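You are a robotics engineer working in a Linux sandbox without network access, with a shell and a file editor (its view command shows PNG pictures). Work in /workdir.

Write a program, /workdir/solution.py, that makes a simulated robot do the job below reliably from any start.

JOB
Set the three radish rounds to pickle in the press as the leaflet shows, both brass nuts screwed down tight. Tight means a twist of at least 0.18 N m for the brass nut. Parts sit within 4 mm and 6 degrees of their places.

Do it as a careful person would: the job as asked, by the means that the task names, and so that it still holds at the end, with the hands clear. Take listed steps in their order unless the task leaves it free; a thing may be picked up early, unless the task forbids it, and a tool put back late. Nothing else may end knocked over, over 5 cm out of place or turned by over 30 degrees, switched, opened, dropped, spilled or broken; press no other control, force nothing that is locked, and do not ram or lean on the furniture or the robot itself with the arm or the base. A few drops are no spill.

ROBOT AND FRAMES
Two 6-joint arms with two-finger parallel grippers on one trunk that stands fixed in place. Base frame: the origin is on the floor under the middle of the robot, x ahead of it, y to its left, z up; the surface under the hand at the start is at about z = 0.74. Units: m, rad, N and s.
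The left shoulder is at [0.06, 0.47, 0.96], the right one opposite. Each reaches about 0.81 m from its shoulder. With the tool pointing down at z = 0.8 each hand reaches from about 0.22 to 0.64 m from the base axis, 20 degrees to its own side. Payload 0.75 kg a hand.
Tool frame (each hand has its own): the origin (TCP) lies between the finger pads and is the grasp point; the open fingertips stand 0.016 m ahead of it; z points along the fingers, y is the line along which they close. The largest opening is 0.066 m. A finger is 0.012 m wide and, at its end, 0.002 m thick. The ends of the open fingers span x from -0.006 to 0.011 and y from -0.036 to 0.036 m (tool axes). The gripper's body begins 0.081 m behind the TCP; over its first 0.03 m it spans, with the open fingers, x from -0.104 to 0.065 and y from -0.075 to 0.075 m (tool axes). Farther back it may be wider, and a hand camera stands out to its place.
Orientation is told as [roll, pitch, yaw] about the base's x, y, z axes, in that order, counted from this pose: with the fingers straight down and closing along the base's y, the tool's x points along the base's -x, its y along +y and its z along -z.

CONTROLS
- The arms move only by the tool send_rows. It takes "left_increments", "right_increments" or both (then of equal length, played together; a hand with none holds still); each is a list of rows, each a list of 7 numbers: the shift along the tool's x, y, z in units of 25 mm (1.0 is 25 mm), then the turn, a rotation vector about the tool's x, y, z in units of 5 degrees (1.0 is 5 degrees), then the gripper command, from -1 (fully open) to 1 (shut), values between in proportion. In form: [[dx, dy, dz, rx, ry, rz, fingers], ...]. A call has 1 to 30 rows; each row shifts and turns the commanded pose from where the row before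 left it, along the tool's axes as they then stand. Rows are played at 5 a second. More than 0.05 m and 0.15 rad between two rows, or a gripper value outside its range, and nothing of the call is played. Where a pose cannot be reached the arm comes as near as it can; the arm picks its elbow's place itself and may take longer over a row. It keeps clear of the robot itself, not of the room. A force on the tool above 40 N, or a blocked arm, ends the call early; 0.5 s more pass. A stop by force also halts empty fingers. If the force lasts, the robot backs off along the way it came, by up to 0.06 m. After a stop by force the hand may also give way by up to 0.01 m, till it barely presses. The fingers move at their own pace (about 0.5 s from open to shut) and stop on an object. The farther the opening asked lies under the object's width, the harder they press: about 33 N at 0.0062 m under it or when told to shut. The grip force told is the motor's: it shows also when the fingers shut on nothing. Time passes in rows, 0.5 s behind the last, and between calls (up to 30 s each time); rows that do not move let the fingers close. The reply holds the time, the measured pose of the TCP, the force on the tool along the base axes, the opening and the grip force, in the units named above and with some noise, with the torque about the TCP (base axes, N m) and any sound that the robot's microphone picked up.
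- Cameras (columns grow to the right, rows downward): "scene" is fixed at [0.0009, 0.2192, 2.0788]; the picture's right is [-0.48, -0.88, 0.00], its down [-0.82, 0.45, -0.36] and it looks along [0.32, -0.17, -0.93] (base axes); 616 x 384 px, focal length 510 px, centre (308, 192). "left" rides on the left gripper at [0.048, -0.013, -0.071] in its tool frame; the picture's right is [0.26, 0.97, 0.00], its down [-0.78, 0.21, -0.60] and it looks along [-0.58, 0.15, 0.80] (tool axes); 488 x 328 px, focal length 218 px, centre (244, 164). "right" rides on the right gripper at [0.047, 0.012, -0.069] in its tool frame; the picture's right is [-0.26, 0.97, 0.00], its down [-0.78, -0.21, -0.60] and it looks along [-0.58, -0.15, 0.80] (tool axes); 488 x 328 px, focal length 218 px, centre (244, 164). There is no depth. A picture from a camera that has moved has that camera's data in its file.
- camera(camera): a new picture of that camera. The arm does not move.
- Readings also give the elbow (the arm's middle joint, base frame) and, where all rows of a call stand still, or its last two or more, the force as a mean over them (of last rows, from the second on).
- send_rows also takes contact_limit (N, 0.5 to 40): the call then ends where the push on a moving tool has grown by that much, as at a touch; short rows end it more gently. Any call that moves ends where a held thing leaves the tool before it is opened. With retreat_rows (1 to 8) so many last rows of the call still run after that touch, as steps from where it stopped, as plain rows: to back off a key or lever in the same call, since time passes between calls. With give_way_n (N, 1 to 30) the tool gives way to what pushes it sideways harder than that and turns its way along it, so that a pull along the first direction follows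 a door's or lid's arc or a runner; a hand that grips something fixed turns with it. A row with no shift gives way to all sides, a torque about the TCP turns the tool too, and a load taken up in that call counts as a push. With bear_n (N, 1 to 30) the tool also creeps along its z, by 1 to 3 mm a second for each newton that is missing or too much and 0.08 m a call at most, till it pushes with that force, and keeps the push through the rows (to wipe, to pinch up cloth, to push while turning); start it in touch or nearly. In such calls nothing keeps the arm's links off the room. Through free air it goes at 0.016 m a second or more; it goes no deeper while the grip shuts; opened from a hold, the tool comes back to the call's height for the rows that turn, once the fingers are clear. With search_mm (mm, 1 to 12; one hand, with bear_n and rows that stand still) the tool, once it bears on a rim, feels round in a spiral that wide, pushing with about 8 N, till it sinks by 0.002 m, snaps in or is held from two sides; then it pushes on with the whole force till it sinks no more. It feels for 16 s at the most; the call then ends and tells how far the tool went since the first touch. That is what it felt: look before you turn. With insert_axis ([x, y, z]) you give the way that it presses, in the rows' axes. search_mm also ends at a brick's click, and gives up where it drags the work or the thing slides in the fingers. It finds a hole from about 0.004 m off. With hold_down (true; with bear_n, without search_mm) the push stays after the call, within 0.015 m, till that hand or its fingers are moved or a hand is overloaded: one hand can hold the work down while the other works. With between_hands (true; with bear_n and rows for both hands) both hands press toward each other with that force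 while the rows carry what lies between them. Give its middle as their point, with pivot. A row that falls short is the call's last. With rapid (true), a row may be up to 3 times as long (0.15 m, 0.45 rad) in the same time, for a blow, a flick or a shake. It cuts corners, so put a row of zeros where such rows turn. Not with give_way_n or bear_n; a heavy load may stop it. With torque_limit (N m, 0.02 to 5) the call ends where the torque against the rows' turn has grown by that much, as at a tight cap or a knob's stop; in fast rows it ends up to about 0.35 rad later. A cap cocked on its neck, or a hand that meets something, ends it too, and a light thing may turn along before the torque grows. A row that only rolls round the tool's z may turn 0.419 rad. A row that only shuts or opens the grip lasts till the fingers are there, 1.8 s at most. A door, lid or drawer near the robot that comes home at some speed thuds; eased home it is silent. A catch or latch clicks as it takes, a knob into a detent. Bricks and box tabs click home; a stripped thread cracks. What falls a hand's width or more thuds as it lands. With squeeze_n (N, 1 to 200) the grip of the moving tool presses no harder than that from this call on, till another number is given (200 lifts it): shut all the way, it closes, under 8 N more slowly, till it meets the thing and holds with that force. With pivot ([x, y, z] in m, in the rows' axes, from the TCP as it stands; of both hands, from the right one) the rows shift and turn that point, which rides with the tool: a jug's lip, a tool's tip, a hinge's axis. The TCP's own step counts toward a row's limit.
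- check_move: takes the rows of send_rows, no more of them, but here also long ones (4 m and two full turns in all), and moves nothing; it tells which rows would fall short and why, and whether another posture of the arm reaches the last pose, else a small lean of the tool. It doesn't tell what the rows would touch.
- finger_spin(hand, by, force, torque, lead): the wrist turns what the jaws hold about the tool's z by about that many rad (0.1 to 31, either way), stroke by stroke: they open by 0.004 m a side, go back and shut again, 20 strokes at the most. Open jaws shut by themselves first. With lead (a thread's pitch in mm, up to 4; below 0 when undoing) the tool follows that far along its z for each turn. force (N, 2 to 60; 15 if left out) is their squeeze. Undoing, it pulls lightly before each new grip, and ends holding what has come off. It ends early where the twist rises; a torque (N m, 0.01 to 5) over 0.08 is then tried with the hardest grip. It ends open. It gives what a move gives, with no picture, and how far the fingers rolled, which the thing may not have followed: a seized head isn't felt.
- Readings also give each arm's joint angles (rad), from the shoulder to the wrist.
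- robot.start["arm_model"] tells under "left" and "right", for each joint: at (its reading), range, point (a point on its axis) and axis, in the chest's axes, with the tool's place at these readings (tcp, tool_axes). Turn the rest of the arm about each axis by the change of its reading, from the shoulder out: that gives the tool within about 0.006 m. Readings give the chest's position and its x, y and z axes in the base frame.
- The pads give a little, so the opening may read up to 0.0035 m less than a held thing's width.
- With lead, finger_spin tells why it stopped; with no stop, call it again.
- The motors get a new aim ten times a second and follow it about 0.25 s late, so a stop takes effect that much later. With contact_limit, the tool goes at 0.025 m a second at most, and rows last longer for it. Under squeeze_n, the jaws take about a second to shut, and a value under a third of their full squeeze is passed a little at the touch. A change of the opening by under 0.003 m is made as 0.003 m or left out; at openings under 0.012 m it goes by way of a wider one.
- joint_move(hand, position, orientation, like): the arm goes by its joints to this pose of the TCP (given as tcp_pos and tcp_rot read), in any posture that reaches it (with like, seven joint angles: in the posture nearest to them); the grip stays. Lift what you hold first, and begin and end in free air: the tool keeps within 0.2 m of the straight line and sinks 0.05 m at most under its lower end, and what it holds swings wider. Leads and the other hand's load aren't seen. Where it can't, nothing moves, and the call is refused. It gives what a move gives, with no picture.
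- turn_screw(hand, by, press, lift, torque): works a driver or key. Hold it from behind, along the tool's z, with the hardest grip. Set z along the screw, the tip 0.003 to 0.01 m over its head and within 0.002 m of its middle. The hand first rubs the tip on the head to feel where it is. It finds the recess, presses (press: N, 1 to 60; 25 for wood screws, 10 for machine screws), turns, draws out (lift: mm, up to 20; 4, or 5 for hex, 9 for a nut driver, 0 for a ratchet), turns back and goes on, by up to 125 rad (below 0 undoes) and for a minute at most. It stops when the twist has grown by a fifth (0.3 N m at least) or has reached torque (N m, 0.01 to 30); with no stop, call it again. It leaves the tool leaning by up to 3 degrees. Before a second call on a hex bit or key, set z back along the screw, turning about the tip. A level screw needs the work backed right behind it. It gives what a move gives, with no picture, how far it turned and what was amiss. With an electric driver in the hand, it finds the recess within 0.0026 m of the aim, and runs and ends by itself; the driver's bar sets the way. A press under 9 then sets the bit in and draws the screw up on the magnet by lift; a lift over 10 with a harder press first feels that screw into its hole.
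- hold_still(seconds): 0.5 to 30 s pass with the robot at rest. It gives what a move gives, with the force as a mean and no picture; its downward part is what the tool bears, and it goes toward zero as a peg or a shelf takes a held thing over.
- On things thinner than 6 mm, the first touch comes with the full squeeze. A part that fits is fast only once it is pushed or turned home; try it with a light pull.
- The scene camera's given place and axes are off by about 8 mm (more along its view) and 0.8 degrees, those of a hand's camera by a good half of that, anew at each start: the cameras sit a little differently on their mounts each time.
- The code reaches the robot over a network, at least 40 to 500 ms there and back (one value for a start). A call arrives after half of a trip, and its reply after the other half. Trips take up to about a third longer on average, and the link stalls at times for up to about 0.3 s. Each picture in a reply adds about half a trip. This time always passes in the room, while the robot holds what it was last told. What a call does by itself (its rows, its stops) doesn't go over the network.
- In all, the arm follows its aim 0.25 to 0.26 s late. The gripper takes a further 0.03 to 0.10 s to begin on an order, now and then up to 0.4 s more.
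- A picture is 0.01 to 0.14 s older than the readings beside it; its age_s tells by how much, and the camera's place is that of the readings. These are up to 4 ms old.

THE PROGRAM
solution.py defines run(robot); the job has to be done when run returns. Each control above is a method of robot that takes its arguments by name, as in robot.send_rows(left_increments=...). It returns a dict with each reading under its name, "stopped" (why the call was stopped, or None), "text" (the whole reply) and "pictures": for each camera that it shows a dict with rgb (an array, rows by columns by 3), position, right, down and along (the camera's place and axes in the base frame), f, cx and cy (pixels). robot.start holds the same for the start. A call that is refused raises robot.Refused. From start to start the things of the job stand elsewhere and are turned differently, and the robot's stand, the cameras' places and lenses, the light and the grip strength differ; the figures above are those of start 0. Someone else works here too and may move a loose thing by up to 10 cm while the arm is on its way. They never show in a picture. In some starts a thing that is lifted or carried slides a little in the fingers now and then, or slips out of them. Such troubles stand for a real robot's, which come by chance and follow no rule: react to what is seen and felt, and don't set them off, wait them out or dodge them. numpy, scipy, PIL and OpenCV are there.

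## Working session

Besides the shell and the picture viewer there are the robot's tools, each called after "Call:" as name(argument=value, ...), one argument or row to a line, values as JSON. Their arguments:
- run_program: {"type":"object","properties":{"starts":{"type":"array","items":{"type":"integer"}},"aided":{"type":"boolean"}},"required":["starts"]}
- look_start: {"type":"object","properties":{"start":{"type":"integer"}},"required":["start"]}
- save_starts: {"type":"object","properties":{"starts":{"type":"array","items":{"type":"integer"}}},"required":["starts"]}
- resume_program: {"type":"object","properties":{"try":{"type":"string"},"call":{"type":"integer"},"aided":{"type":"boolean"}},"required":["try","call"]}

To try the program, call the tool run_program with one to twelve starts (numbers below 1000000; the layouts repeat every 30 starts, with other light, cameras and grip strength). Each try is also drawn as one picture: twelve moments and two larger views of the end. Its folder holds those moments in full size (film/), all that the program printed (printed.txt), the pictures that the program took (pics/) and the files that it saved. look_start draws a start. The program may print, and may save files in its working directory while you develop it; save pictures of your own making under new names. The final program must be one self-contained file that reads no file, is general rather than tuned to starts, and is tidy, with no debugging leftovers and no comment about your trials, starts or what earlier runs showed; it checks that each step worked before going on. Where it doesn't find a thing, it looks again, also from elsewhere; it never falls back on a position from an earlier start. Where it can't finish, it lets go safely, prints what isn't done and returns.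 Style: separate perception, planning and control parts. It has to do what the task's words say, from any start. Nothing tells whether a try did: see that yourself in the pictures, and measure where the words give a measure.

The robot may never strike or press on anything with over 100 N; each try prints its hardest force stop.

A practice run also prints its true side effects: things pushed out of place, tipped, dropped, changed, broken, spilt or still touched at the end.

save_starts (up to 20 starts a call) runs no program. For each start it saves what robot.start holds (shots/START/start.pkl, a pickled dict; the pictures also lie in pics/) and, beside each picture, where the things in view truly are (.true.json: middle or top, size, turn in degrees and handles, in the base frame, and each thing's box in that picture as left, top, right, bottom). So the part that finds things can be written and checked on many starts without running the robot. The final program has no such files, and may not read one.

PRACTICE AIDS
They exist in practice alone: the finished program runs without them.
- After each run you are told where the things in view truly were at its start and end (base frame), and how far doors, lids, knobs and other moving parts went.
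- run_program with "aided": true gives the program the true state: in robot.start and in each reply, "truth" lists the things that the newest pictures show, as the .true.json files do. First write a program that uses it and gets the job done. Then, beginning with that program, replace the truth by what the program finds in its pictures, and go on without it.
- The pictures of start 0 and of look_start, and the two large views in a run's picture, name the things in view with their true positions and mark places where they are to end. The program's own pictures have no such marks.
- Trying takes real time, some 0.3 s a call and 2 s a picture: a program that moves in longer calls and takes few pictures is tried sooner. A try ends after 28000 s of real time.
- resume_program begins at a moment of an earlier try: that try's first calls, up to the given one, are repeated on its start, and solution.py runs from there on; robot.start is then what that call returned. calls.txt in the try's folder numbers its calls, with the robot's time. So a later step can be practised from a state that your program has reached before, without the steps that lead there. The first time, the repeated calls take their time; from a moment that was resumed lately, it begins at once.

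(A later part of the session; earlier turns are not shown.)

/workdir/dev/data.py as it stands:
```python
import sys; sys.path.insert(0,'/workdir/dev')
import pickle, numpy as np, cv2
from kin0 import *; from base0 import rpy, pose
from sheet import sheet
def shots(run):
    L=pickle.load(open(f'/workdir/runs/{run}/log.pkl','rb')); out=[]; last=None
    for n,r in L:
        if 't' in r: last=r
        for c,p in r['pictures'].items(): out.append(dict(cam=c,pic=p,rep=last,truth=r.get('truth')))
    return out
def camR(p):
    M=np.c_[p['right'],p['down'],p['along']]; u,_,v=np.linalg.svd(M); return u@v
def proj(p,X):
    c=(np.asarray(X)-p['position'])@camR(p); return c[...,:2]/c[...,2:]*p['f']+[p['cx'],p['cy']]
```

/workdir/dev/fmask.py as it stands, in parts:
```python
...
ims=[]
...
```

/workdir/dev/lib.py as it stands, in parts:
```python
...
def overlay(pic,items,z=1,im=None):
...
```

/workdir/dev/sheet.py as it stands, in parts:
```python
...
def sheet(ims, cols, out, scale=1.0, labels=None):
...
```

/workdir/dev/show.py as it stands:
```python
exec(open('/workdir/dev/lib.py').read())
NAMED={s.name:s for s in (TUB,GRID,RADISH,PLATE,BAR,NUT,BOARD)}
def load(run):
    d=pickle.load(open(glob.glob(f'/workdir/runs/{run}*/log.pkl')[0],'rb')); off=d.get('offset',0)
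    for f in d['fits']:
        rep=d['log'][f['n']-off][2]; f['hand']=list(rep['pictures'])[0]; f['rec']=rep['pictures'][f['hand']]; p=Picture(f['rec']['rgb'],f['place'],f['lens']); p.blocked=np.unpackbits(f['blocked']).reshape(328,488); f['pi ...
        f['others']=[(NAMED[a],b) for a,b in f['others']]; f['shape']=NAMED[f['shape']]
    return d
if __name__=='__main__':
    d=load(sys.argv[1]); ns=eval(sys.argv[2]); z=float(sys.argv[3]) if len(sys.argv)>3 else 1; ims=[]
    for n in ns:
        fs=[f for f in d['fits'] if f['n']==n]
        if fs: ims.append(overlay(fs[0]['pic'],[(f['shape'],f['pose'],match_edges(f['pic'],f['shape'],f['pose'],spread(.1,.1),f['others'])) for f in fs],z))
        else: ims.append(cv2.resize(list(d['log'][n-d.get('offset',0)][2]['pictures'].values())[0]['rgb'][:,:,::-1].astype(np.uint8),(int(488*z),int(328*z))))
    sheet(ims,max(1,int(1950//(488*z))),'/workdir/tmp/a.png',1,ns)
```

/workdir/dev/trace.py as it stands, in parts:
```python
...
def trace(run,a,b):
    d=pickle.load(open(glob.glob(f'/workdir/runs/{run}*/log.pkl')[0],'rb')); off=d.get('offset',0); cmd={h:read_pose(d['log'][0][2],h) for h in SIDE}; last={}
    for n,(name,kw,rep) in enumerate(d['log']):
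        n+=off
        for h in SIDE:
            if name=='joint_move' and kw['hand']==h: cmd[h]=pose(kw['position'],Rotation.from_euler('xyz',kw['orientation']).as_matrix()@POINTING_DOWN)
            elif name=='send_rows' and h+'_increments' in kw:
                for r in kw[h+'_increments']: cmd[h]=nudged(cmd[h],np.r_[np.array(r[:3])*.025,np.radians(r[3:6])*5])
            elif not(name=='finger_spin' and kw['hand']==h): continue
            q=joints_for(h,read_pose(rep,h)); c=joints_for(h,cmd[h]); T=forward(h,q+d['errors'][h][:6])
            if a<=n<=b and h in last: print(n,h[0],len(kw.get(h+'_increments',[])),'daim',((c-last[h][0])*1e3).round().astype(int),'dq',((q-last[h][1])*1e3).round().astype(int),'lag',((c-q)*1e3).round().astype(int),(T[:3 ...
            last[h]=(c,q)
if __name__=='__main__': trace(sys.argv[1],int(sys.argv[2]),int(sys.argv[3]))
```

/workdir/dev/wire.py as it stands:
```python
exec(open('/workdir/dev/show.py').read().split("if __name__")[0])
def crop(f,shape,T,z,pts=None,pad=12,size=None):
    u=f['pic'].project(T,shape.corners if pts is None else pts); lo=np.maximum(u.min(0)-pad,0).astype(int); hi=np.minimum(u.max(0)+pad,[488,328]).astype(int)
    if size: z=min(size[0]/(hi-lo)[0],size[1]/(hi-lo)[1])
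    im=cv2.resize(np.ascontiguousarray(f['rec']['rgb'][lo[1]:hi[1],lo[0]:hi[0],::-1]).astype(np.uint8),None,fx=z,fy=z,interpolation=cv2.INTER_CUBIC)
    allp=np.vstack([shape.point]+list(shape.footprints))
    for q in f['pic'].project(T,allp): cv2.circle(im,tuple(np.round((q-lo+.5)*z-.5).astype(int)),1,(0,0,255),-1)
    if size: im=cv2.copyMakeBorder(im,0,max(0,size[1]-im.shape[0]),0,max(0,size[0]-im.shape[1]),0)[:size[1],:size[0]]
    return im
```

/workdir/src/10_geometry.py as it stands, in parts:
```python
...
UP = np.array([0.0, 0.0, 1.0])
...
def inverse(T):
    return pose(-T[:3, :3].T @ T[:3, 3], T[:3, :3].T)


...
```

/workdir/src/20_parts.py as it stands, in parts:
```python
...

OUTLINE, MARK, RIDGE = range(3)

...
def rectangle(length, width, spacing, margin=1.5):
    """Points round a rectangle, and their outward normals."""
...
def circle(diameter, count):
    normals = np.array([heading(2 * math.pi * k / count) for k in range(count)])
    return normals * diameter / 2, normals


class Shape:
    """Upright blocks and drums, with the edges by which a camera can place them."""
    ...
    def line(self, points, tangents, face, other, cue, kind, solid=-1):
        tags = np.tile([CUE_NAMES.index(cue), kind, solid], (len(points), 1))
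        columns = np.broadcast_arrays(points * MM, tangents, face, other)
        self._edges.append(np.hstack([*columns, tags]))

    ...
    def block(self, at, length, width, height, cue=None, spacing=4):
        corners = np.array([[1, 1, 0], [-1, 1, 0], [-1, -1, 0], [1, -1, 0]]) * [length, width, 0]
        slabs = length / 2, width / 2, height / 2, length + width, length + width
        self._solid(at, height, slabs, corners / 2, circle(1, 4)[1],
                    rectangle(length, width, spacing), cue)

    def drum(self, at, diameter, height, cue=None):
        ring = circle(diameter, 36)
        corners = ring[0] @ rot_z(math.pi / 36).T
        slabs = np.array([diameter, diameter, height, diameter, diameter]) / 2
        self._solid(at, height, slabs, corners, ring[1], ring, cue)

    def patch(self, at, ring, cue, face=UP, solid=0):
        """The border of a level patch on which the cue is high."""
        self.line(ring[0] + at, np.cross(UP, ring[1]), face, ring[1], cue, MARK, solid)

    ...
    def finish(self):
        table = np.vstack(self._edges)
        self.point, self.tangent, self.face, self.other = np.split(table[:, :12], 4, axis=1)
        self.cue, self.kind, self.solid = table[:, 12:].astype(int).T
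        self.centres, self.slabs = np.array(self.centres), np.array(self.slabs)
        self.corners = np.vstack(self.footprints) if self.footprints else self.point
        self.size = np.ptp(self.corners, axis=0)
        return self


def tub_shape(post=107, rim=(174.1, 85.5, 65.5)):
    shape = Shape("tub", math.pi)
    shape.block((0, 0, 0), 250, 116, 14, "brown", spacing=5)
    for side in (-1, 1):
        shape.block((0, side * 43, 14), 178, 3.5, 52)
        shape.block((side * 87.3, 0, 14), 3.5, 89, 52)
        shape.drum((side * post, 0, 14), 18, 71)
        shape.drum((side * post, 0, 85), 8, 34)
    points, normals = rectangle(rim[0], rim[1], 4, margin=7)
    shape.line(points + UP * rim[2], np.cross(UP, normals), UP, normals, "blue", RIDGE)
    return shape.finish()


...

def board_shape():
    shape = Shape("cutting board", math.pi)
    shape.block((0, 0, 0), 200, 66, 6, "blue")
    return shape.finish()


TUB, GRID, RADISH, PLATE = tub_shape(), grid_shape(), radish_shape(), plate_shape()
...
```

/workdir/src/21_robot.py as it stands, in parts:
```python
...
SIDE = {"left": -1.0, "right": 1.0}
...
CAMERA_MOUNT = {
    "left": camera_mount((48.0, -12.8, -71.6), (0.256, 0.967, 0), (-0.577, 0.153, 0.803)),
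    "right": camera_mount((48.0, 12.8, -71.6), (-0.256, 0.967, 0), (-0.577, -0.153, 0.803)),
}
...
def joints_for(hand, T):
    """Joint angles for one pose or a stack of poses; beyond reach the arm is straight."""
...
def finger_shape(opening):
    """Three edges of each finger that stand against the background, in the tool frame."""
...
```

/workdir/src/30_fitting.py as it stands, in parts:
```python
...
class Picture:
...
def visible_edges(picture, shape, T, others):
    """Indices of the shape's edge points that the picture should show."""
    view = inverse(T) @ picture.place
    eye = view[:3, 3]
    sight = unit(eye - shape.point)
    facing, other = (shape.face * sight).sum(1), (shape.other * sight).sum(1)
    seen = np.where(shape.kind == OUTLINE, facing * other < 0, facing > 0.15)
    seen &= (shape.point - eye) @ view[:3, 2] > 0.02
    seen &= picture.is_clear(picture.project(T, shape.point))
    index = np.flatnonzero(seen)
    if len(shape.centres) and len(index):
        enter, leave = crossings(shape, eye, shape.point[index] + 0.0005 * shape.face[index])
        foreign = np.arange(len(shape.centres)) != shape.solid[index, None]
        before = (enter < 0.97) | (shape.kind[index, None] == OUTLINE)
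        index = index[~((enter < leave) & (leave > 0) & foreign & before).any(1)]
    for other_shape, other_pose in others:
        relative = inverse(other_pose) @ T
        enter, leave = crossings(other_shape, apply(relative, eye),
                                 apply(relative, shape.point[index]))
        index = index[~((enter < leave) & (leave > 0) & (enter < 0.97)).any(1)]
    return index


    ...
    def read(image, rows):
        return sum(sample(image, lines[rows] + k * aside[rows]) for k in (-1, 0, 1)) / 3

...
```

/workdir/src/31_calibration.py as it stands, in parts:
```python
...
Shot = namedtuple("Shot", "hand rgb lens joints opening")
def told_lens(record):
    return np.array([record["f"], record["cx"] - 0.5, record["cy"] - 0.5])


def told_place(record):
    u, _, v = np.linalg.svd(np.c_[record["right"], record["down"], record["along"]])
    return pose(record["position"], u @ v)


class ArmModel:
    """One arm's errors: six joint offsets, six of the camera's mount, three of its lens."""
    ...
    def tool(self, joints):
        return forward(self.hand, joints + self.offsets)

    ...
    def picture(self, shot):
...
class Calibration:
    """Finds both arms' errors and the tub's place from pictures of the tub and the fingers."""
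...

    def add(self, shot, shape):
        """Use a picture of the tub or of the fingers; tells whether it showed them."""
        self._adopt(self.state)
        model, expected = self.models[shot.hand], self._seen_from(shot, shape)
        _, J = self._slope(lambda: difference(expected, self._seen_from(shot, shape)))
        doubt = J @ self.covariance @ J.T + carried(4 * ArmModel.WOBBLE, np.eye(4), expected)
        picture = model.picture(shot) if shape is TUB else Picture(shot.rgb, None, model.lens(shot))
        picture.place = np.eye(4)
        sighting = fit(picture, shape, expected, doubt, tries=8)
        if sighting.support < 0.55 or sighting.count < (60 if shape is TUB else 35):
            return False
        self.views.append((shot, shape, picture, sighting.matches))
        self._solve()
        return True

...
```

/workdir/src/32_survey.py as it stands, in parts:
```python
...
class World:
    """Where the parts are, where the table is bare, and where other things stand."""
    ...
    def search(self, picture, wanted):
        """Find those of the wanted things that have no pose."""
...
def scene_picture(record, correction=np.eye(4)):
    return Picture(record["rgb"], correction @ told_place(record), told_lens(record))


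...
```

View /workdir/tmp/a.png

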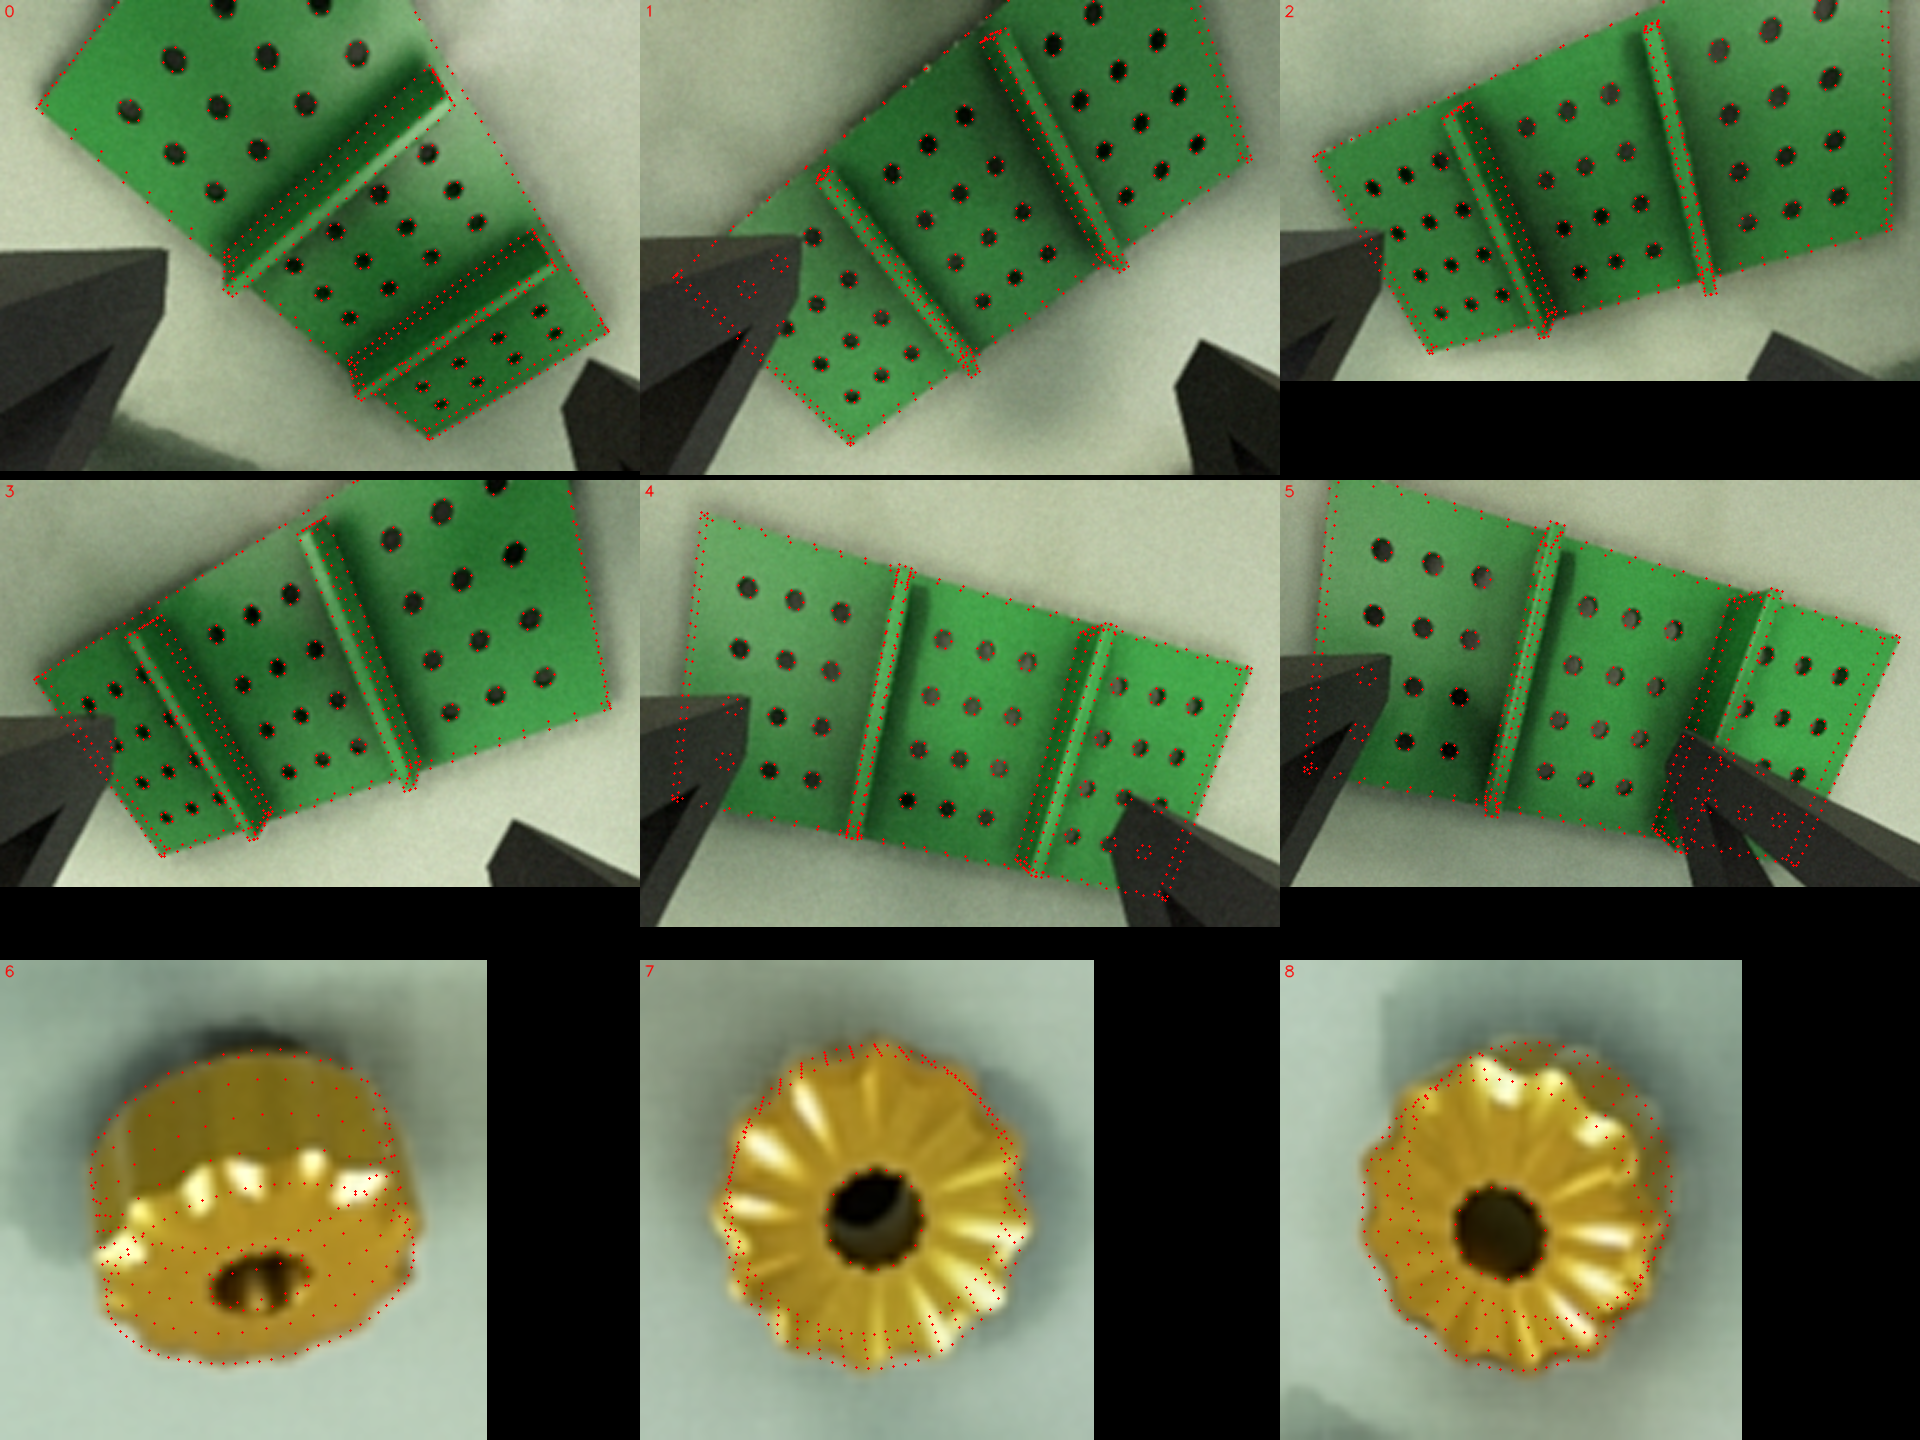

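```bash
cd /workdir; python - <<'E'
p='src/20_parts.py'; s=open(p).read()
a=s.index('def tub_shape'); b=s.index('def board_shape')
s=s[:a]+'''def tub_shape():
    shape = Shape("tub", math.pi)
    shape.block((0, 0, 0), 250, 116, 14, "brown", spacing=5)
    for side in (-1, 1):
        shape.block((0, side * 43, 14), 178, 3.5, 52)
        shape.block((side * 87.3, 0, 14), 3.5, 89, 52)
        shape.drum((side * 107, 0, 14), 18, 71)
        shape.drum((side * 107, 0, 85), 8, 33)
    points, normals = rectangle(174.1, 85.5, 4, margin=7)
    shape.line(points + UP * 65.5, np.cross(UP, normals), UP, normals, "blue", RIDGE)
    return shape.finish()


def grid_shape():
    shape = Shape("grid", math.pi)
    shape.block((0, 0, 0), 166, 78, 5, "green", spacing=3)
    for side in (-1, 1):
        shape.block((side * 28, 0, 5), 4, 72, 18, "green", spacing=3)
    points, normals = circle(5, 4)
    for bay, x, y in itertools.product((-56, 0, 56), (-13, 0, 13), (-24, -8, 8, 24)):
        shape.patch((bay + x, y, 5), (points, -normals), "green", FINE_MARK)
    return shape.finish()


def radish_shape():
    shape = Shape("radish round", 0)
    shape.drum((0, 0, 0), 46, 22)
    shape.patch((0, 0, 22), circle(44.4, 48), "white")
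    return shape.finish()


def plate_shape():
    shape = Shape("plate", math.pi)
    shape.block((0, 0, 0), 164, 76, 10, "tan", spacing=3)
    shape.block((0, 0, 10), 70, 22, 30, "tan", spacing=3)
    return shape.finish()


def bar_shape():
    shape = Shape("bar", math.pi)
    shape.block((0, 0, 0), 250, 32, 16, "brown", spacing=3)
    for side in (-1, 1):
        shape.patch((side * 107, 0, 16), circle(9.5, 16), "dark")
    return shape.finish()


def nut_shape():
    shape = Shape("nut", 0)
    shape.drum((0, 0, 5.5), 27.4, 12.5, "gold")
    shape.patch((0, 0, 18), circle(8.8, 20), "dark")
    return shape.finish()


def post_shape():
    shape = Shape("post", 0)
    shape.drum((0, 0, 14), 18, 71, "light")
    return shape.finish()


'''+s[b:]
s=s.replace("OUTLINE, MARK, RIDGE = range(3)","OUTLINE, MARK, FINE_MARK, RIDGE = range(4)  # kinds of edge; a fine mark shows only from near")
s=s.replace('''    def patch(self, at, ring, cue, face=UP, solid=0):
        """The border of a level patch on which the cue is high."""
        self.line(ring[0] + at, np.cross(UP, ring[1]), face, ring[1], cue, MARK, solid)''','''    def patch(self, at, ring, cue, kind=MARK):
        """The border of a level patch on the first solid; the cue falls along the ring's normals."""
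        self.line(ring[0] + at, np.cross(UP, ring[1]), UP, ring[1], cue, kind, 0)''')
s=s.replace("self.size = np.ptp(self.corners, axis=0)","self.size = np.r_[np.ptp(self.corners[:, :2], axis=0), self.corners[:, 2].max()]")
open(p,'w').write(s)
p='src/30_fitting.py'; s=open(p).read()
s=s.replace('''    seen &= (shape.point - eye) @ view[:3, 2] > 0.02
''','''    depth = (shape.point - eye) @ view[:3, 2]
    seen &= (depth > 0.02) & ((depth < 0.2) | (shape.kind != FINE_MARK))
''')
open(p,'w').write(s)
E
cat dev/fmask.py | head -50; python - <<'E'
exec(open('/workdir/dev/wire.py').read())
d=load('015'); ims=[]
for n in (135,39,29,120):
    f=[f for f in d['fits'] if f['n']==n][0]; im=cv2.resize((255*(f['rec']['rgb'][:,:,::-1]/255.)**.6).astype(np.uint8),None,fx=2,fy=2)
    c,_=cv2.findContours(cv2.resize(f['pic'].blocked,None,fx=2,fy=2,interpolation=0),cv2.RETR_LIST,cv2.CHAIN_APPROX_SIMPLE); cv2.drawContours(im,c,-1,(0,0,255),1); ims.append(im)
sheet(ims,2,'/workdir/tmp/a.png',1,list(range(4)))
E
```

```text
exec(open('/workdir/dev/head.py').read()); exec(open('/workdir/src/10_geometry.py').read())
from data import shots, camR
NOM={'left':pose(np.array([48.06,-12.83,-71.46])*MM,np.array([[0.2558,0.9667,0.0002],[-0.7759,0.2054,-0.5965],[-0.5767,0.1524,0.8026]]).T),
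'right':pose(np.array([48.01,12.77,-71.81])*MM,np.array([[-0.2562,0.9666,0.0003],[-0.7757,-0.2054,-0.5968],[-0.5768,-0.1531,0.8024]]).T)}
MT={'left':np.array([-4.8,.4,-.2])*MM,'right':np.array([-2,-6.2,-1.8])*MM}
its=[]
for run in ('006_start7',):
    for s in shots(run):
        h=s['cam']
        if h=='scene': continue
        o=s['rep'][h+'_opening']
        if any(i[0]==h and abs(i[1]-o)<.004 for i in its): continue
        its.append((h,o,s['pic']['rgb']))
s=[s for s in shots('009_start7') if s['cam']=='left']
for k in (-4,-2): its.append(('left',s[k]['rep']['left_opening'],s[k]['pic']['rgb']))
print([(i[0],i[1]) for i in its])
def dark(rgb):
    g=cv2.GaussianBlur(rgb.astype(np.float32),(0,0),1); m=((g.max(2)<100)&(g.max(2)-g.min(2)<20)).astype(np.uint8); m=cv2.morphologyEx(m,cv2.MORPH_OPEN,np.ones((5,5),np.uint8))
    n,lab=cv2.connectedComponents(m); k=np.unique(lab[-3:]); return np.isin(lab,k[k>0])
D=[dark(i[2])[::2,::2] for i in its]
A=np.array([[8,1.5,19.4],[-3.2,1.5,19.4],[26,1.5,-55],[26,23,-55],[-16,1.5,-55],[-16,23,-55]])
def mask(h,o,Hs,sc=.5):
    m=np.zeros((int(328*sc),int(488*sc)),np.uint8)
    for H in Hs:
        for s in (-1,1):
            c=apply(inverse(shifted(NOM[h],MT[h])),(H*MM+[0,o/2,0])*[1,s,1]); uv=c[:,:2]/np.maximum(c[:,2:],.002)*218+[243.5,163.5]
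            cv2.fillConvexPoly(m,cv2.convexHull((uv*sc).astype(np.int32)),1)
    return m>0
def cost(B):
    c=0
    for i,d in zip(its,D): m=mask(i[0],i[1],[A,B]); c+=12*(d&~m).sum()+(m&~d).sum()
    return c
rng=np.random.default_rng(0)
B=np.array([[x,y,z] for x,z in((20,-35),(32,-45),(34,-62),(-20,-62)) for y in (0,24.)]); best=cost(B)
for k in range(9000):
    C=B.copy(); C[rng.integers(len(B))]+=rng.integers(-3,4,3); c=cost(C)
    if c<best: B,best=C,c
print(B.astype(int).tolist(),best)
ims=[]
for i in its:
    im=cv2.convertScaleAbs(i[2][:,:,::-1],alpha=1.3); cv2.drawContours(im,cv2.findContours(mask(i[0],i[1],[A,B],1).astype(np.uint8),cv2.RETR_LIST,1)[0],-1,(0,0,255)); ims.append(im)
sheet(ims,4,'/workdir/tmp/a.png',.7)
```

View /workdir/tmp/a.png

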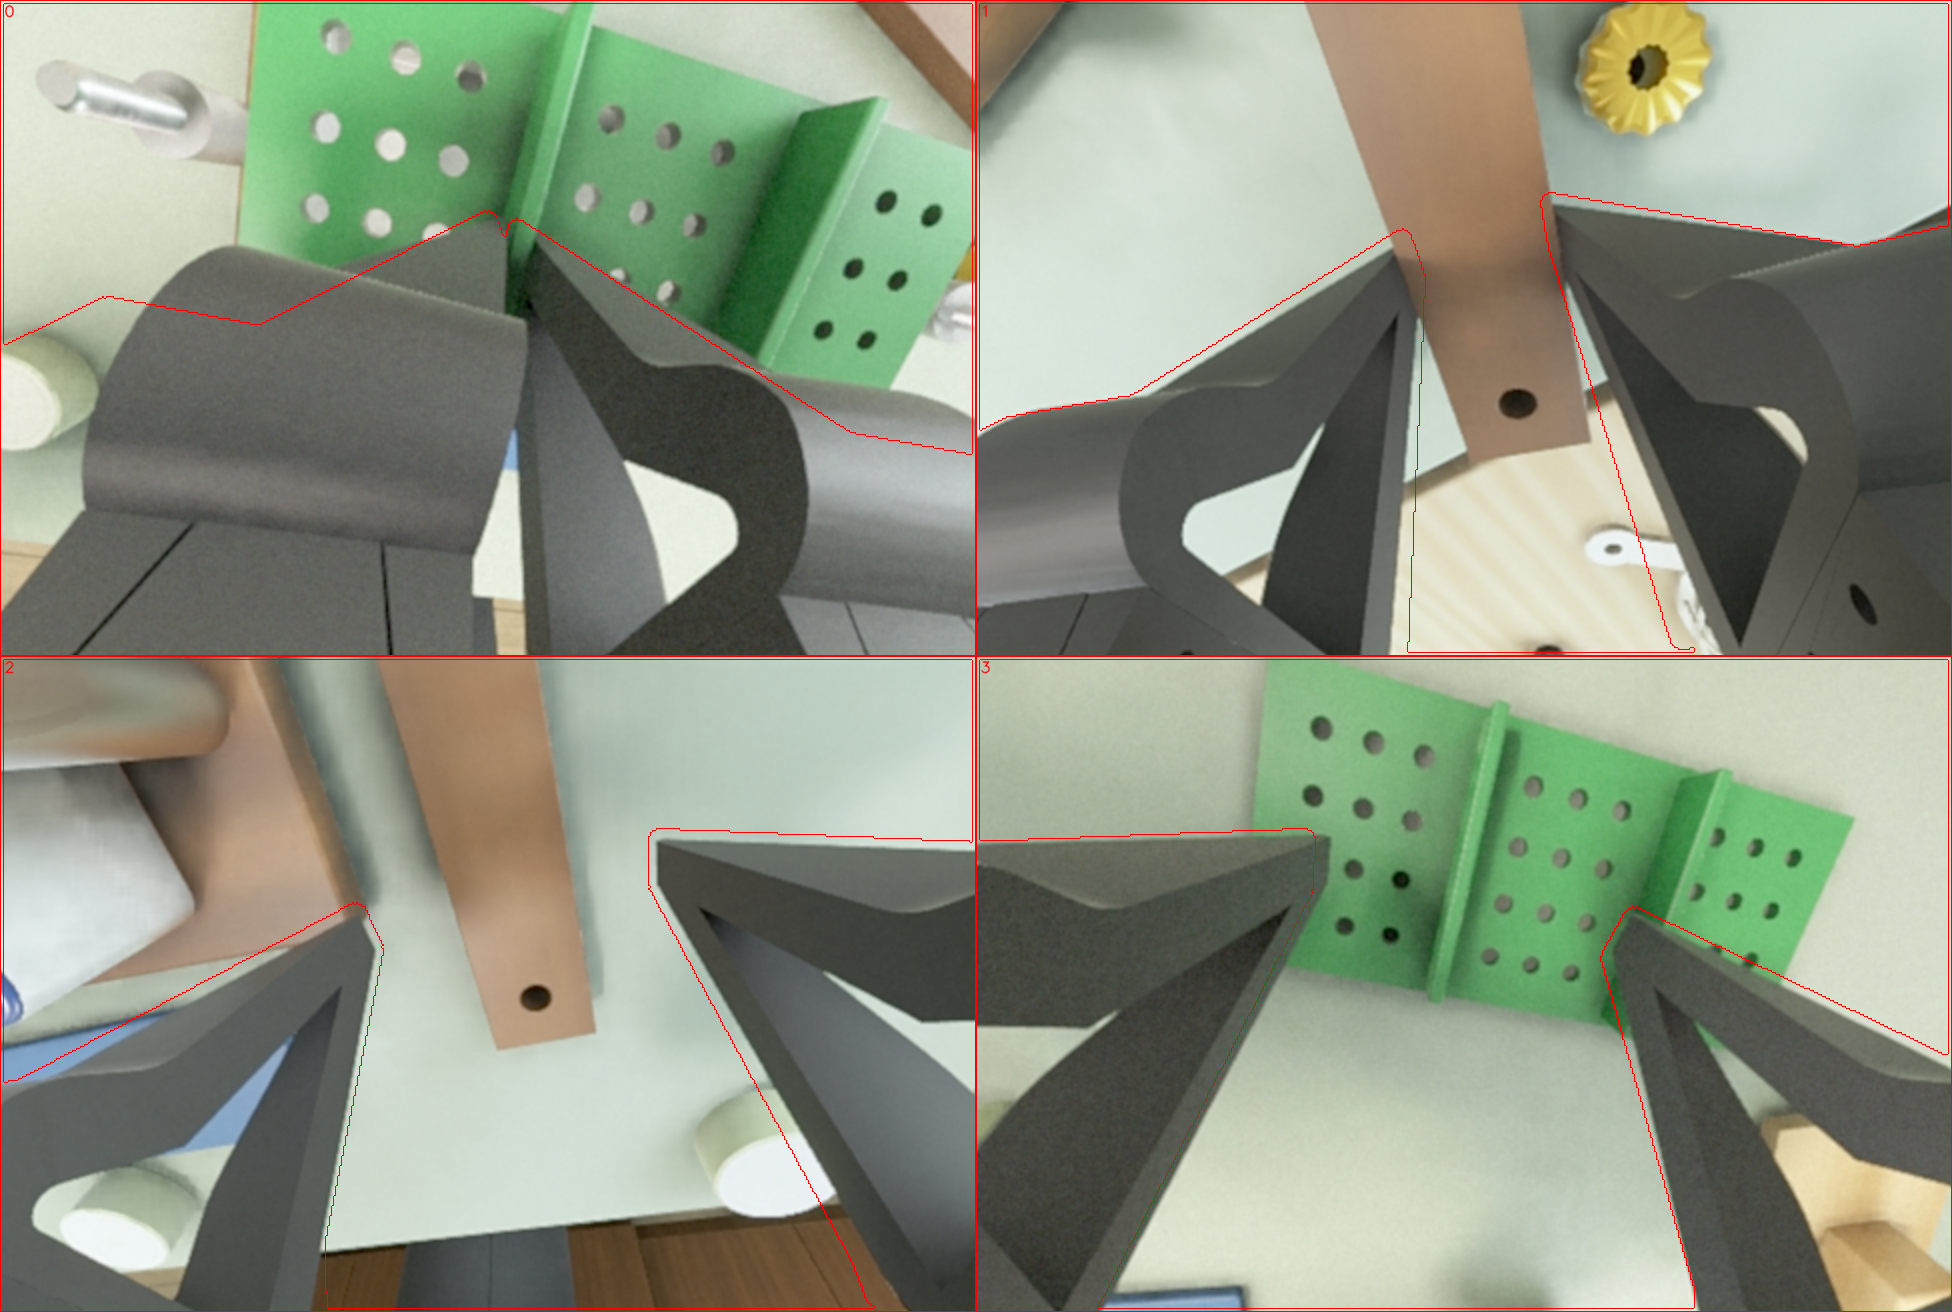

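```bash
cd /workdir; cat > dev/cal.py <<'E'
exec(open('/workdir/dev/wire.py').read())
def replay(run,verbose=True):
    d=pickle.load(open(glob.glob(f'/workdir/runs/{run}*/log.pkl')[0],'rb')); W=World(); M={h:ArmModel(h) for h in SIDE}; shots_=[]; rec=None
    for name,kw,rep in d['log'][:25]:
        if name=='camera' and kw['camera']=='scene' and rec is None: rec=rep['pictures']['scene']
        elif name=='camera' and kw['camera']!='scene':
            h=kw['camera']; r=rep['pictures'][h]; shots_.append(Shot(h,r['rgb'],told_lens(r),joints_for(h,told_place(r)@inverse(CAMERA_MOUNT[h])),.0659))
    W.search(scene_picture(rec),[W.tub]); C=Calibration(M,W.tub.pose); ims=[]
    for k,s in enumerate(shots_[:8]):
        if k%4==0: print('fingers',C.add(s,finger_shape(s.opening)),M[s.hand].errors[6:12]*1e3)
        print('tub',C.add(s,TUB),M[s.hand].errors*1e3)
    for k in (0,4):
        s=shots_[k]; p=M[s.hand].picture(s); sh=finger_shape(s.opening); T=M[s.hand].tool(s.joints); v=[v for v in C.views if v[0] is s and v[1] is not TUB]
        p.blocked[:]=0; ims.append(overlay(p,[(sh,T,v[0][3] if v else None)],2))
    sheet(ims,2,'/workdir/tmp/a.png',1,[0,1]); return C,M,shots_
if __name__=='__main__': replay(sys.argv[1])
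E
python dev/cal.py 016
```

```text
fingers True [  0.65   0.82  10.06  -0.6  -10.51   5.47]
tub True [ -41.74  -10.27  -10.57   96.87   20.92   86.88    0.61    0.7    10.59   -2.96  -10.24    4.98   -0.89  711.84 -145.6 ]
tub True [ -27.1    18.76  -27.5   100.58   -0.46   90.02    0.16    1.04   10.83    2.75   -8.78    5.7    -5.49  858.08 -814.08]
tub True [  -28.97   -18.      13.35   106.95    -6.64    81.8     -0.14     0.55    11.84     0.44    -7.99     6.41   -23.29  1043.16 -1086.09]
tub True [  -30.27   -14.71     8.72   109.84    -8.07    80.47    -1.29    -0.03    10.86    -0.72    -2.31     8.61   -15.73  1953.85 -1011.54]
fingers True [-5.26  3.25  0.05 -0.8   5.63  1.61]
tub True [ -27.68  -32.63   40.23   40.09   36.75  -30.44   -5.09    2.61    1.32   -6.21    5.11    1.04  -16.35 -217.79 -500.56]
tub True [ -22.87    1.19    3.79   28.44   46.85  -24.04   -4.69    1.91    2.27   -9.26   -0.6    -1.57  -29.33 -476.35 -996.28]
tub True [ -27.27    7.66   -7.47   29.91   49.96  -29.63   -5.06    2.73    1.35   -4.92    0.87   -1.01  -16.85 -539.97 -735.21]
tub True [ -27.11    9.     -9.92   29.84   47.5   -30.04   -4.31    2.87    1.13   -5.95   -2.64   -2.82  -13.79 -578.18 -280.89]
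```

View /workdir/tmp/a.png

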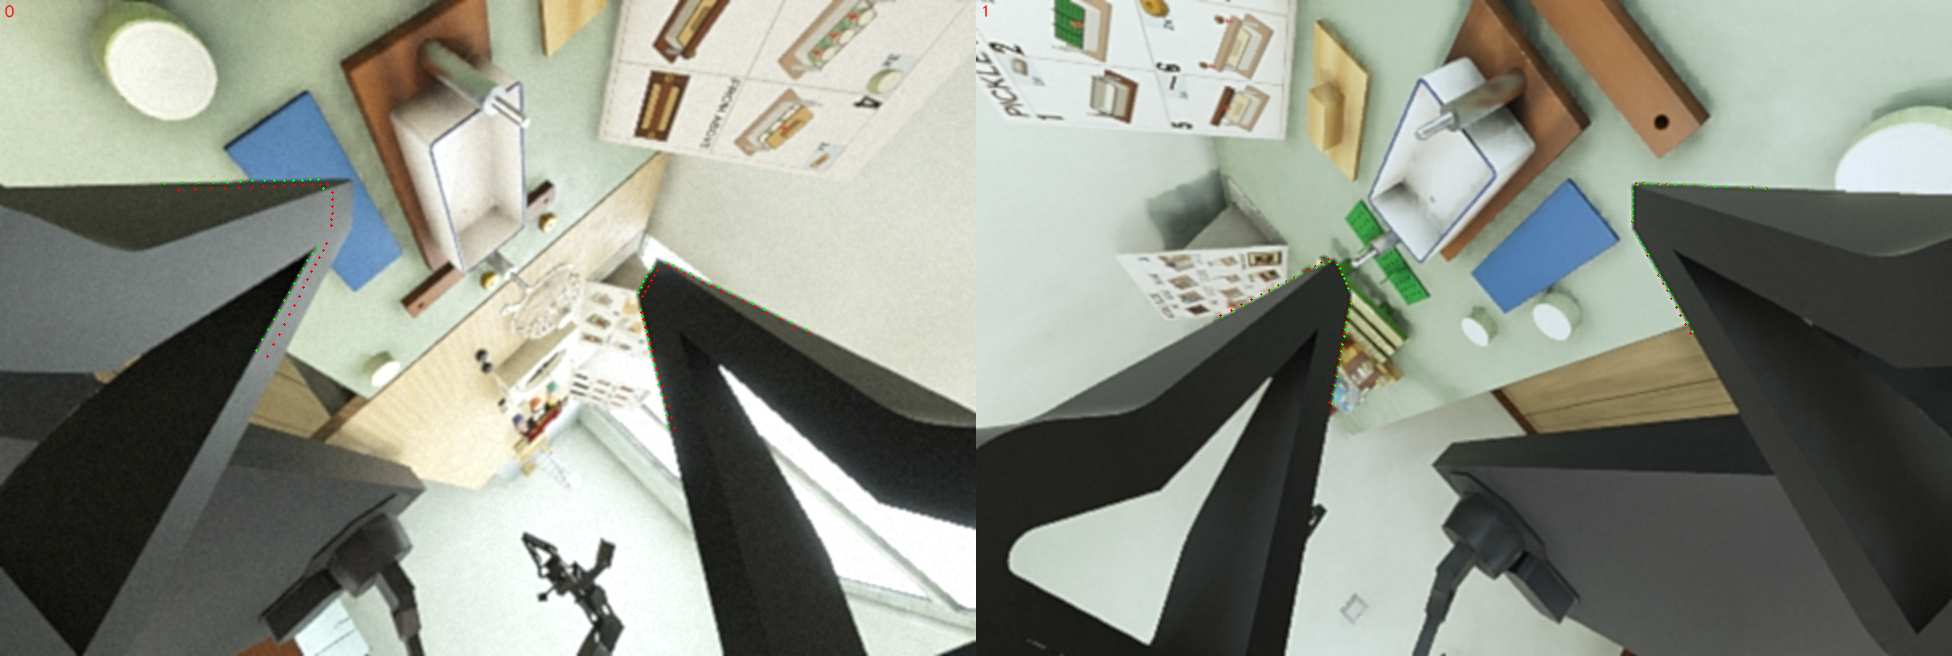

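```bash
cd /workdir; python - <<'E'
p='src/31_calibration.py'; s=open(p).read()
s=s.replace('''    def add(self, shot, shape):
        """Use a picture of the tub or of the fingers; tells whether it showed them."""
''','''    def add_fingers(self, shots):
        """In the mean of several views the fingers stand dark against an even background."""
        mean = np.mean([shot.rgb for shot in shots], axis=0)
        flattened = np.maximum(mean, 0.5 * np.median(mean[:len(mean) // 4]))
        return self.add(shots[0]._replace(rgb=flattened), finger_shape(shots[0].opening), 0.85)

    def add(self, shot, shape, support):
        """Use a picture of the tub or of the fingers; tells whether it showed them."""
''')
s=s.replace("if sighting.support < 0.55 or sighting.count < (60 if shape is TUB else 35):","if sighting.support < support or sighting.count < 55:")
open(p,'w').write(s)
p='dev/cal.py'; s=open(p).read()
s=s.replace("C.add(s,finger_shape(s.opening))","C.add_fingers(shots_[k:k+4])").replace("C.add(s,TUB)","C.add(s,TUB,.55)")
s=s.replace("s=shots_[k]; p=M[s.hand].picture(s)","s=[v for v in C.views if v[1] is not TUB][k//4][0]; p=M[s.hand].picture(s)")
open(p,'w').write(s)
E
python dev/cal.py 016; ls runs/01[0-4]*/*.pkl
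```

```text
fingers True [ -1.46   3.07   2.46  -0.64 -13.13  -7.39]
tub True [ -30.05   -3.39   -3.78  103.41   -6.41   79.19   -1.58    2.94    2.88   -3.05  -12.48   -7.6    -3.61  791.36 -204.85]
tub True [ -33.14    0.47   -2.52  127.     -2.74   53.53   -2.      3.3     2.92    1.45   -8.37   -5.22   -4.12  981.23 -516.95]
tub True [ -29.29   -0.08   -2.32  109.14   -1.84   73.89   -2.3     3.25    3.08   -0.58   -3.86   -2.92   -5.95 1009.97 -190.7 ]
tub True [ -27.45    0.07   -1.87  107.37   -8.05   78.29   -3.35    3.28    3.01   -2.1     3.69    0.44   -2.16 1654.48  -23.89]
fingers True [-5.25  3.38 -0.37 -2.15  5.41  1.27]
tub True [ -30.32  -34.95   42.15   41.5    39.47  -34.6    -5.09    2.73    0.92   -7.62    5.05    0.62  -17.49 -193.56 -545.51]
tub True [  -23.34    -3.63     9.84    29.89    45.64   -25.31    -4.79     2.04     1.94   -10.21     0.05    -1.87   -31.56  -493.17 -1061.49]
tub True [ -28.14    8.36   -8.38   31.22   50.89  -32.29   -5.21    2.95    0.97   -5.23    1.83   -1.06  -18.03 -454.26 -811.35]
tub True [ -27.86    9.93  -11.15   30.97   48.24  -32.4    -4.39    3.14    0.7    -6.     -2.19   -3.05  -14.33 -568.99 -362.71]
runs/010_start0/log.pkl
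runs/010_start21/log.pkl
runs/011_start21/log.pkl
runs/012_start21/log.pkl
runs/013_start21/log.pkl
runs/014_start21/log.pkl
runs/014_start5/log.pkl
```

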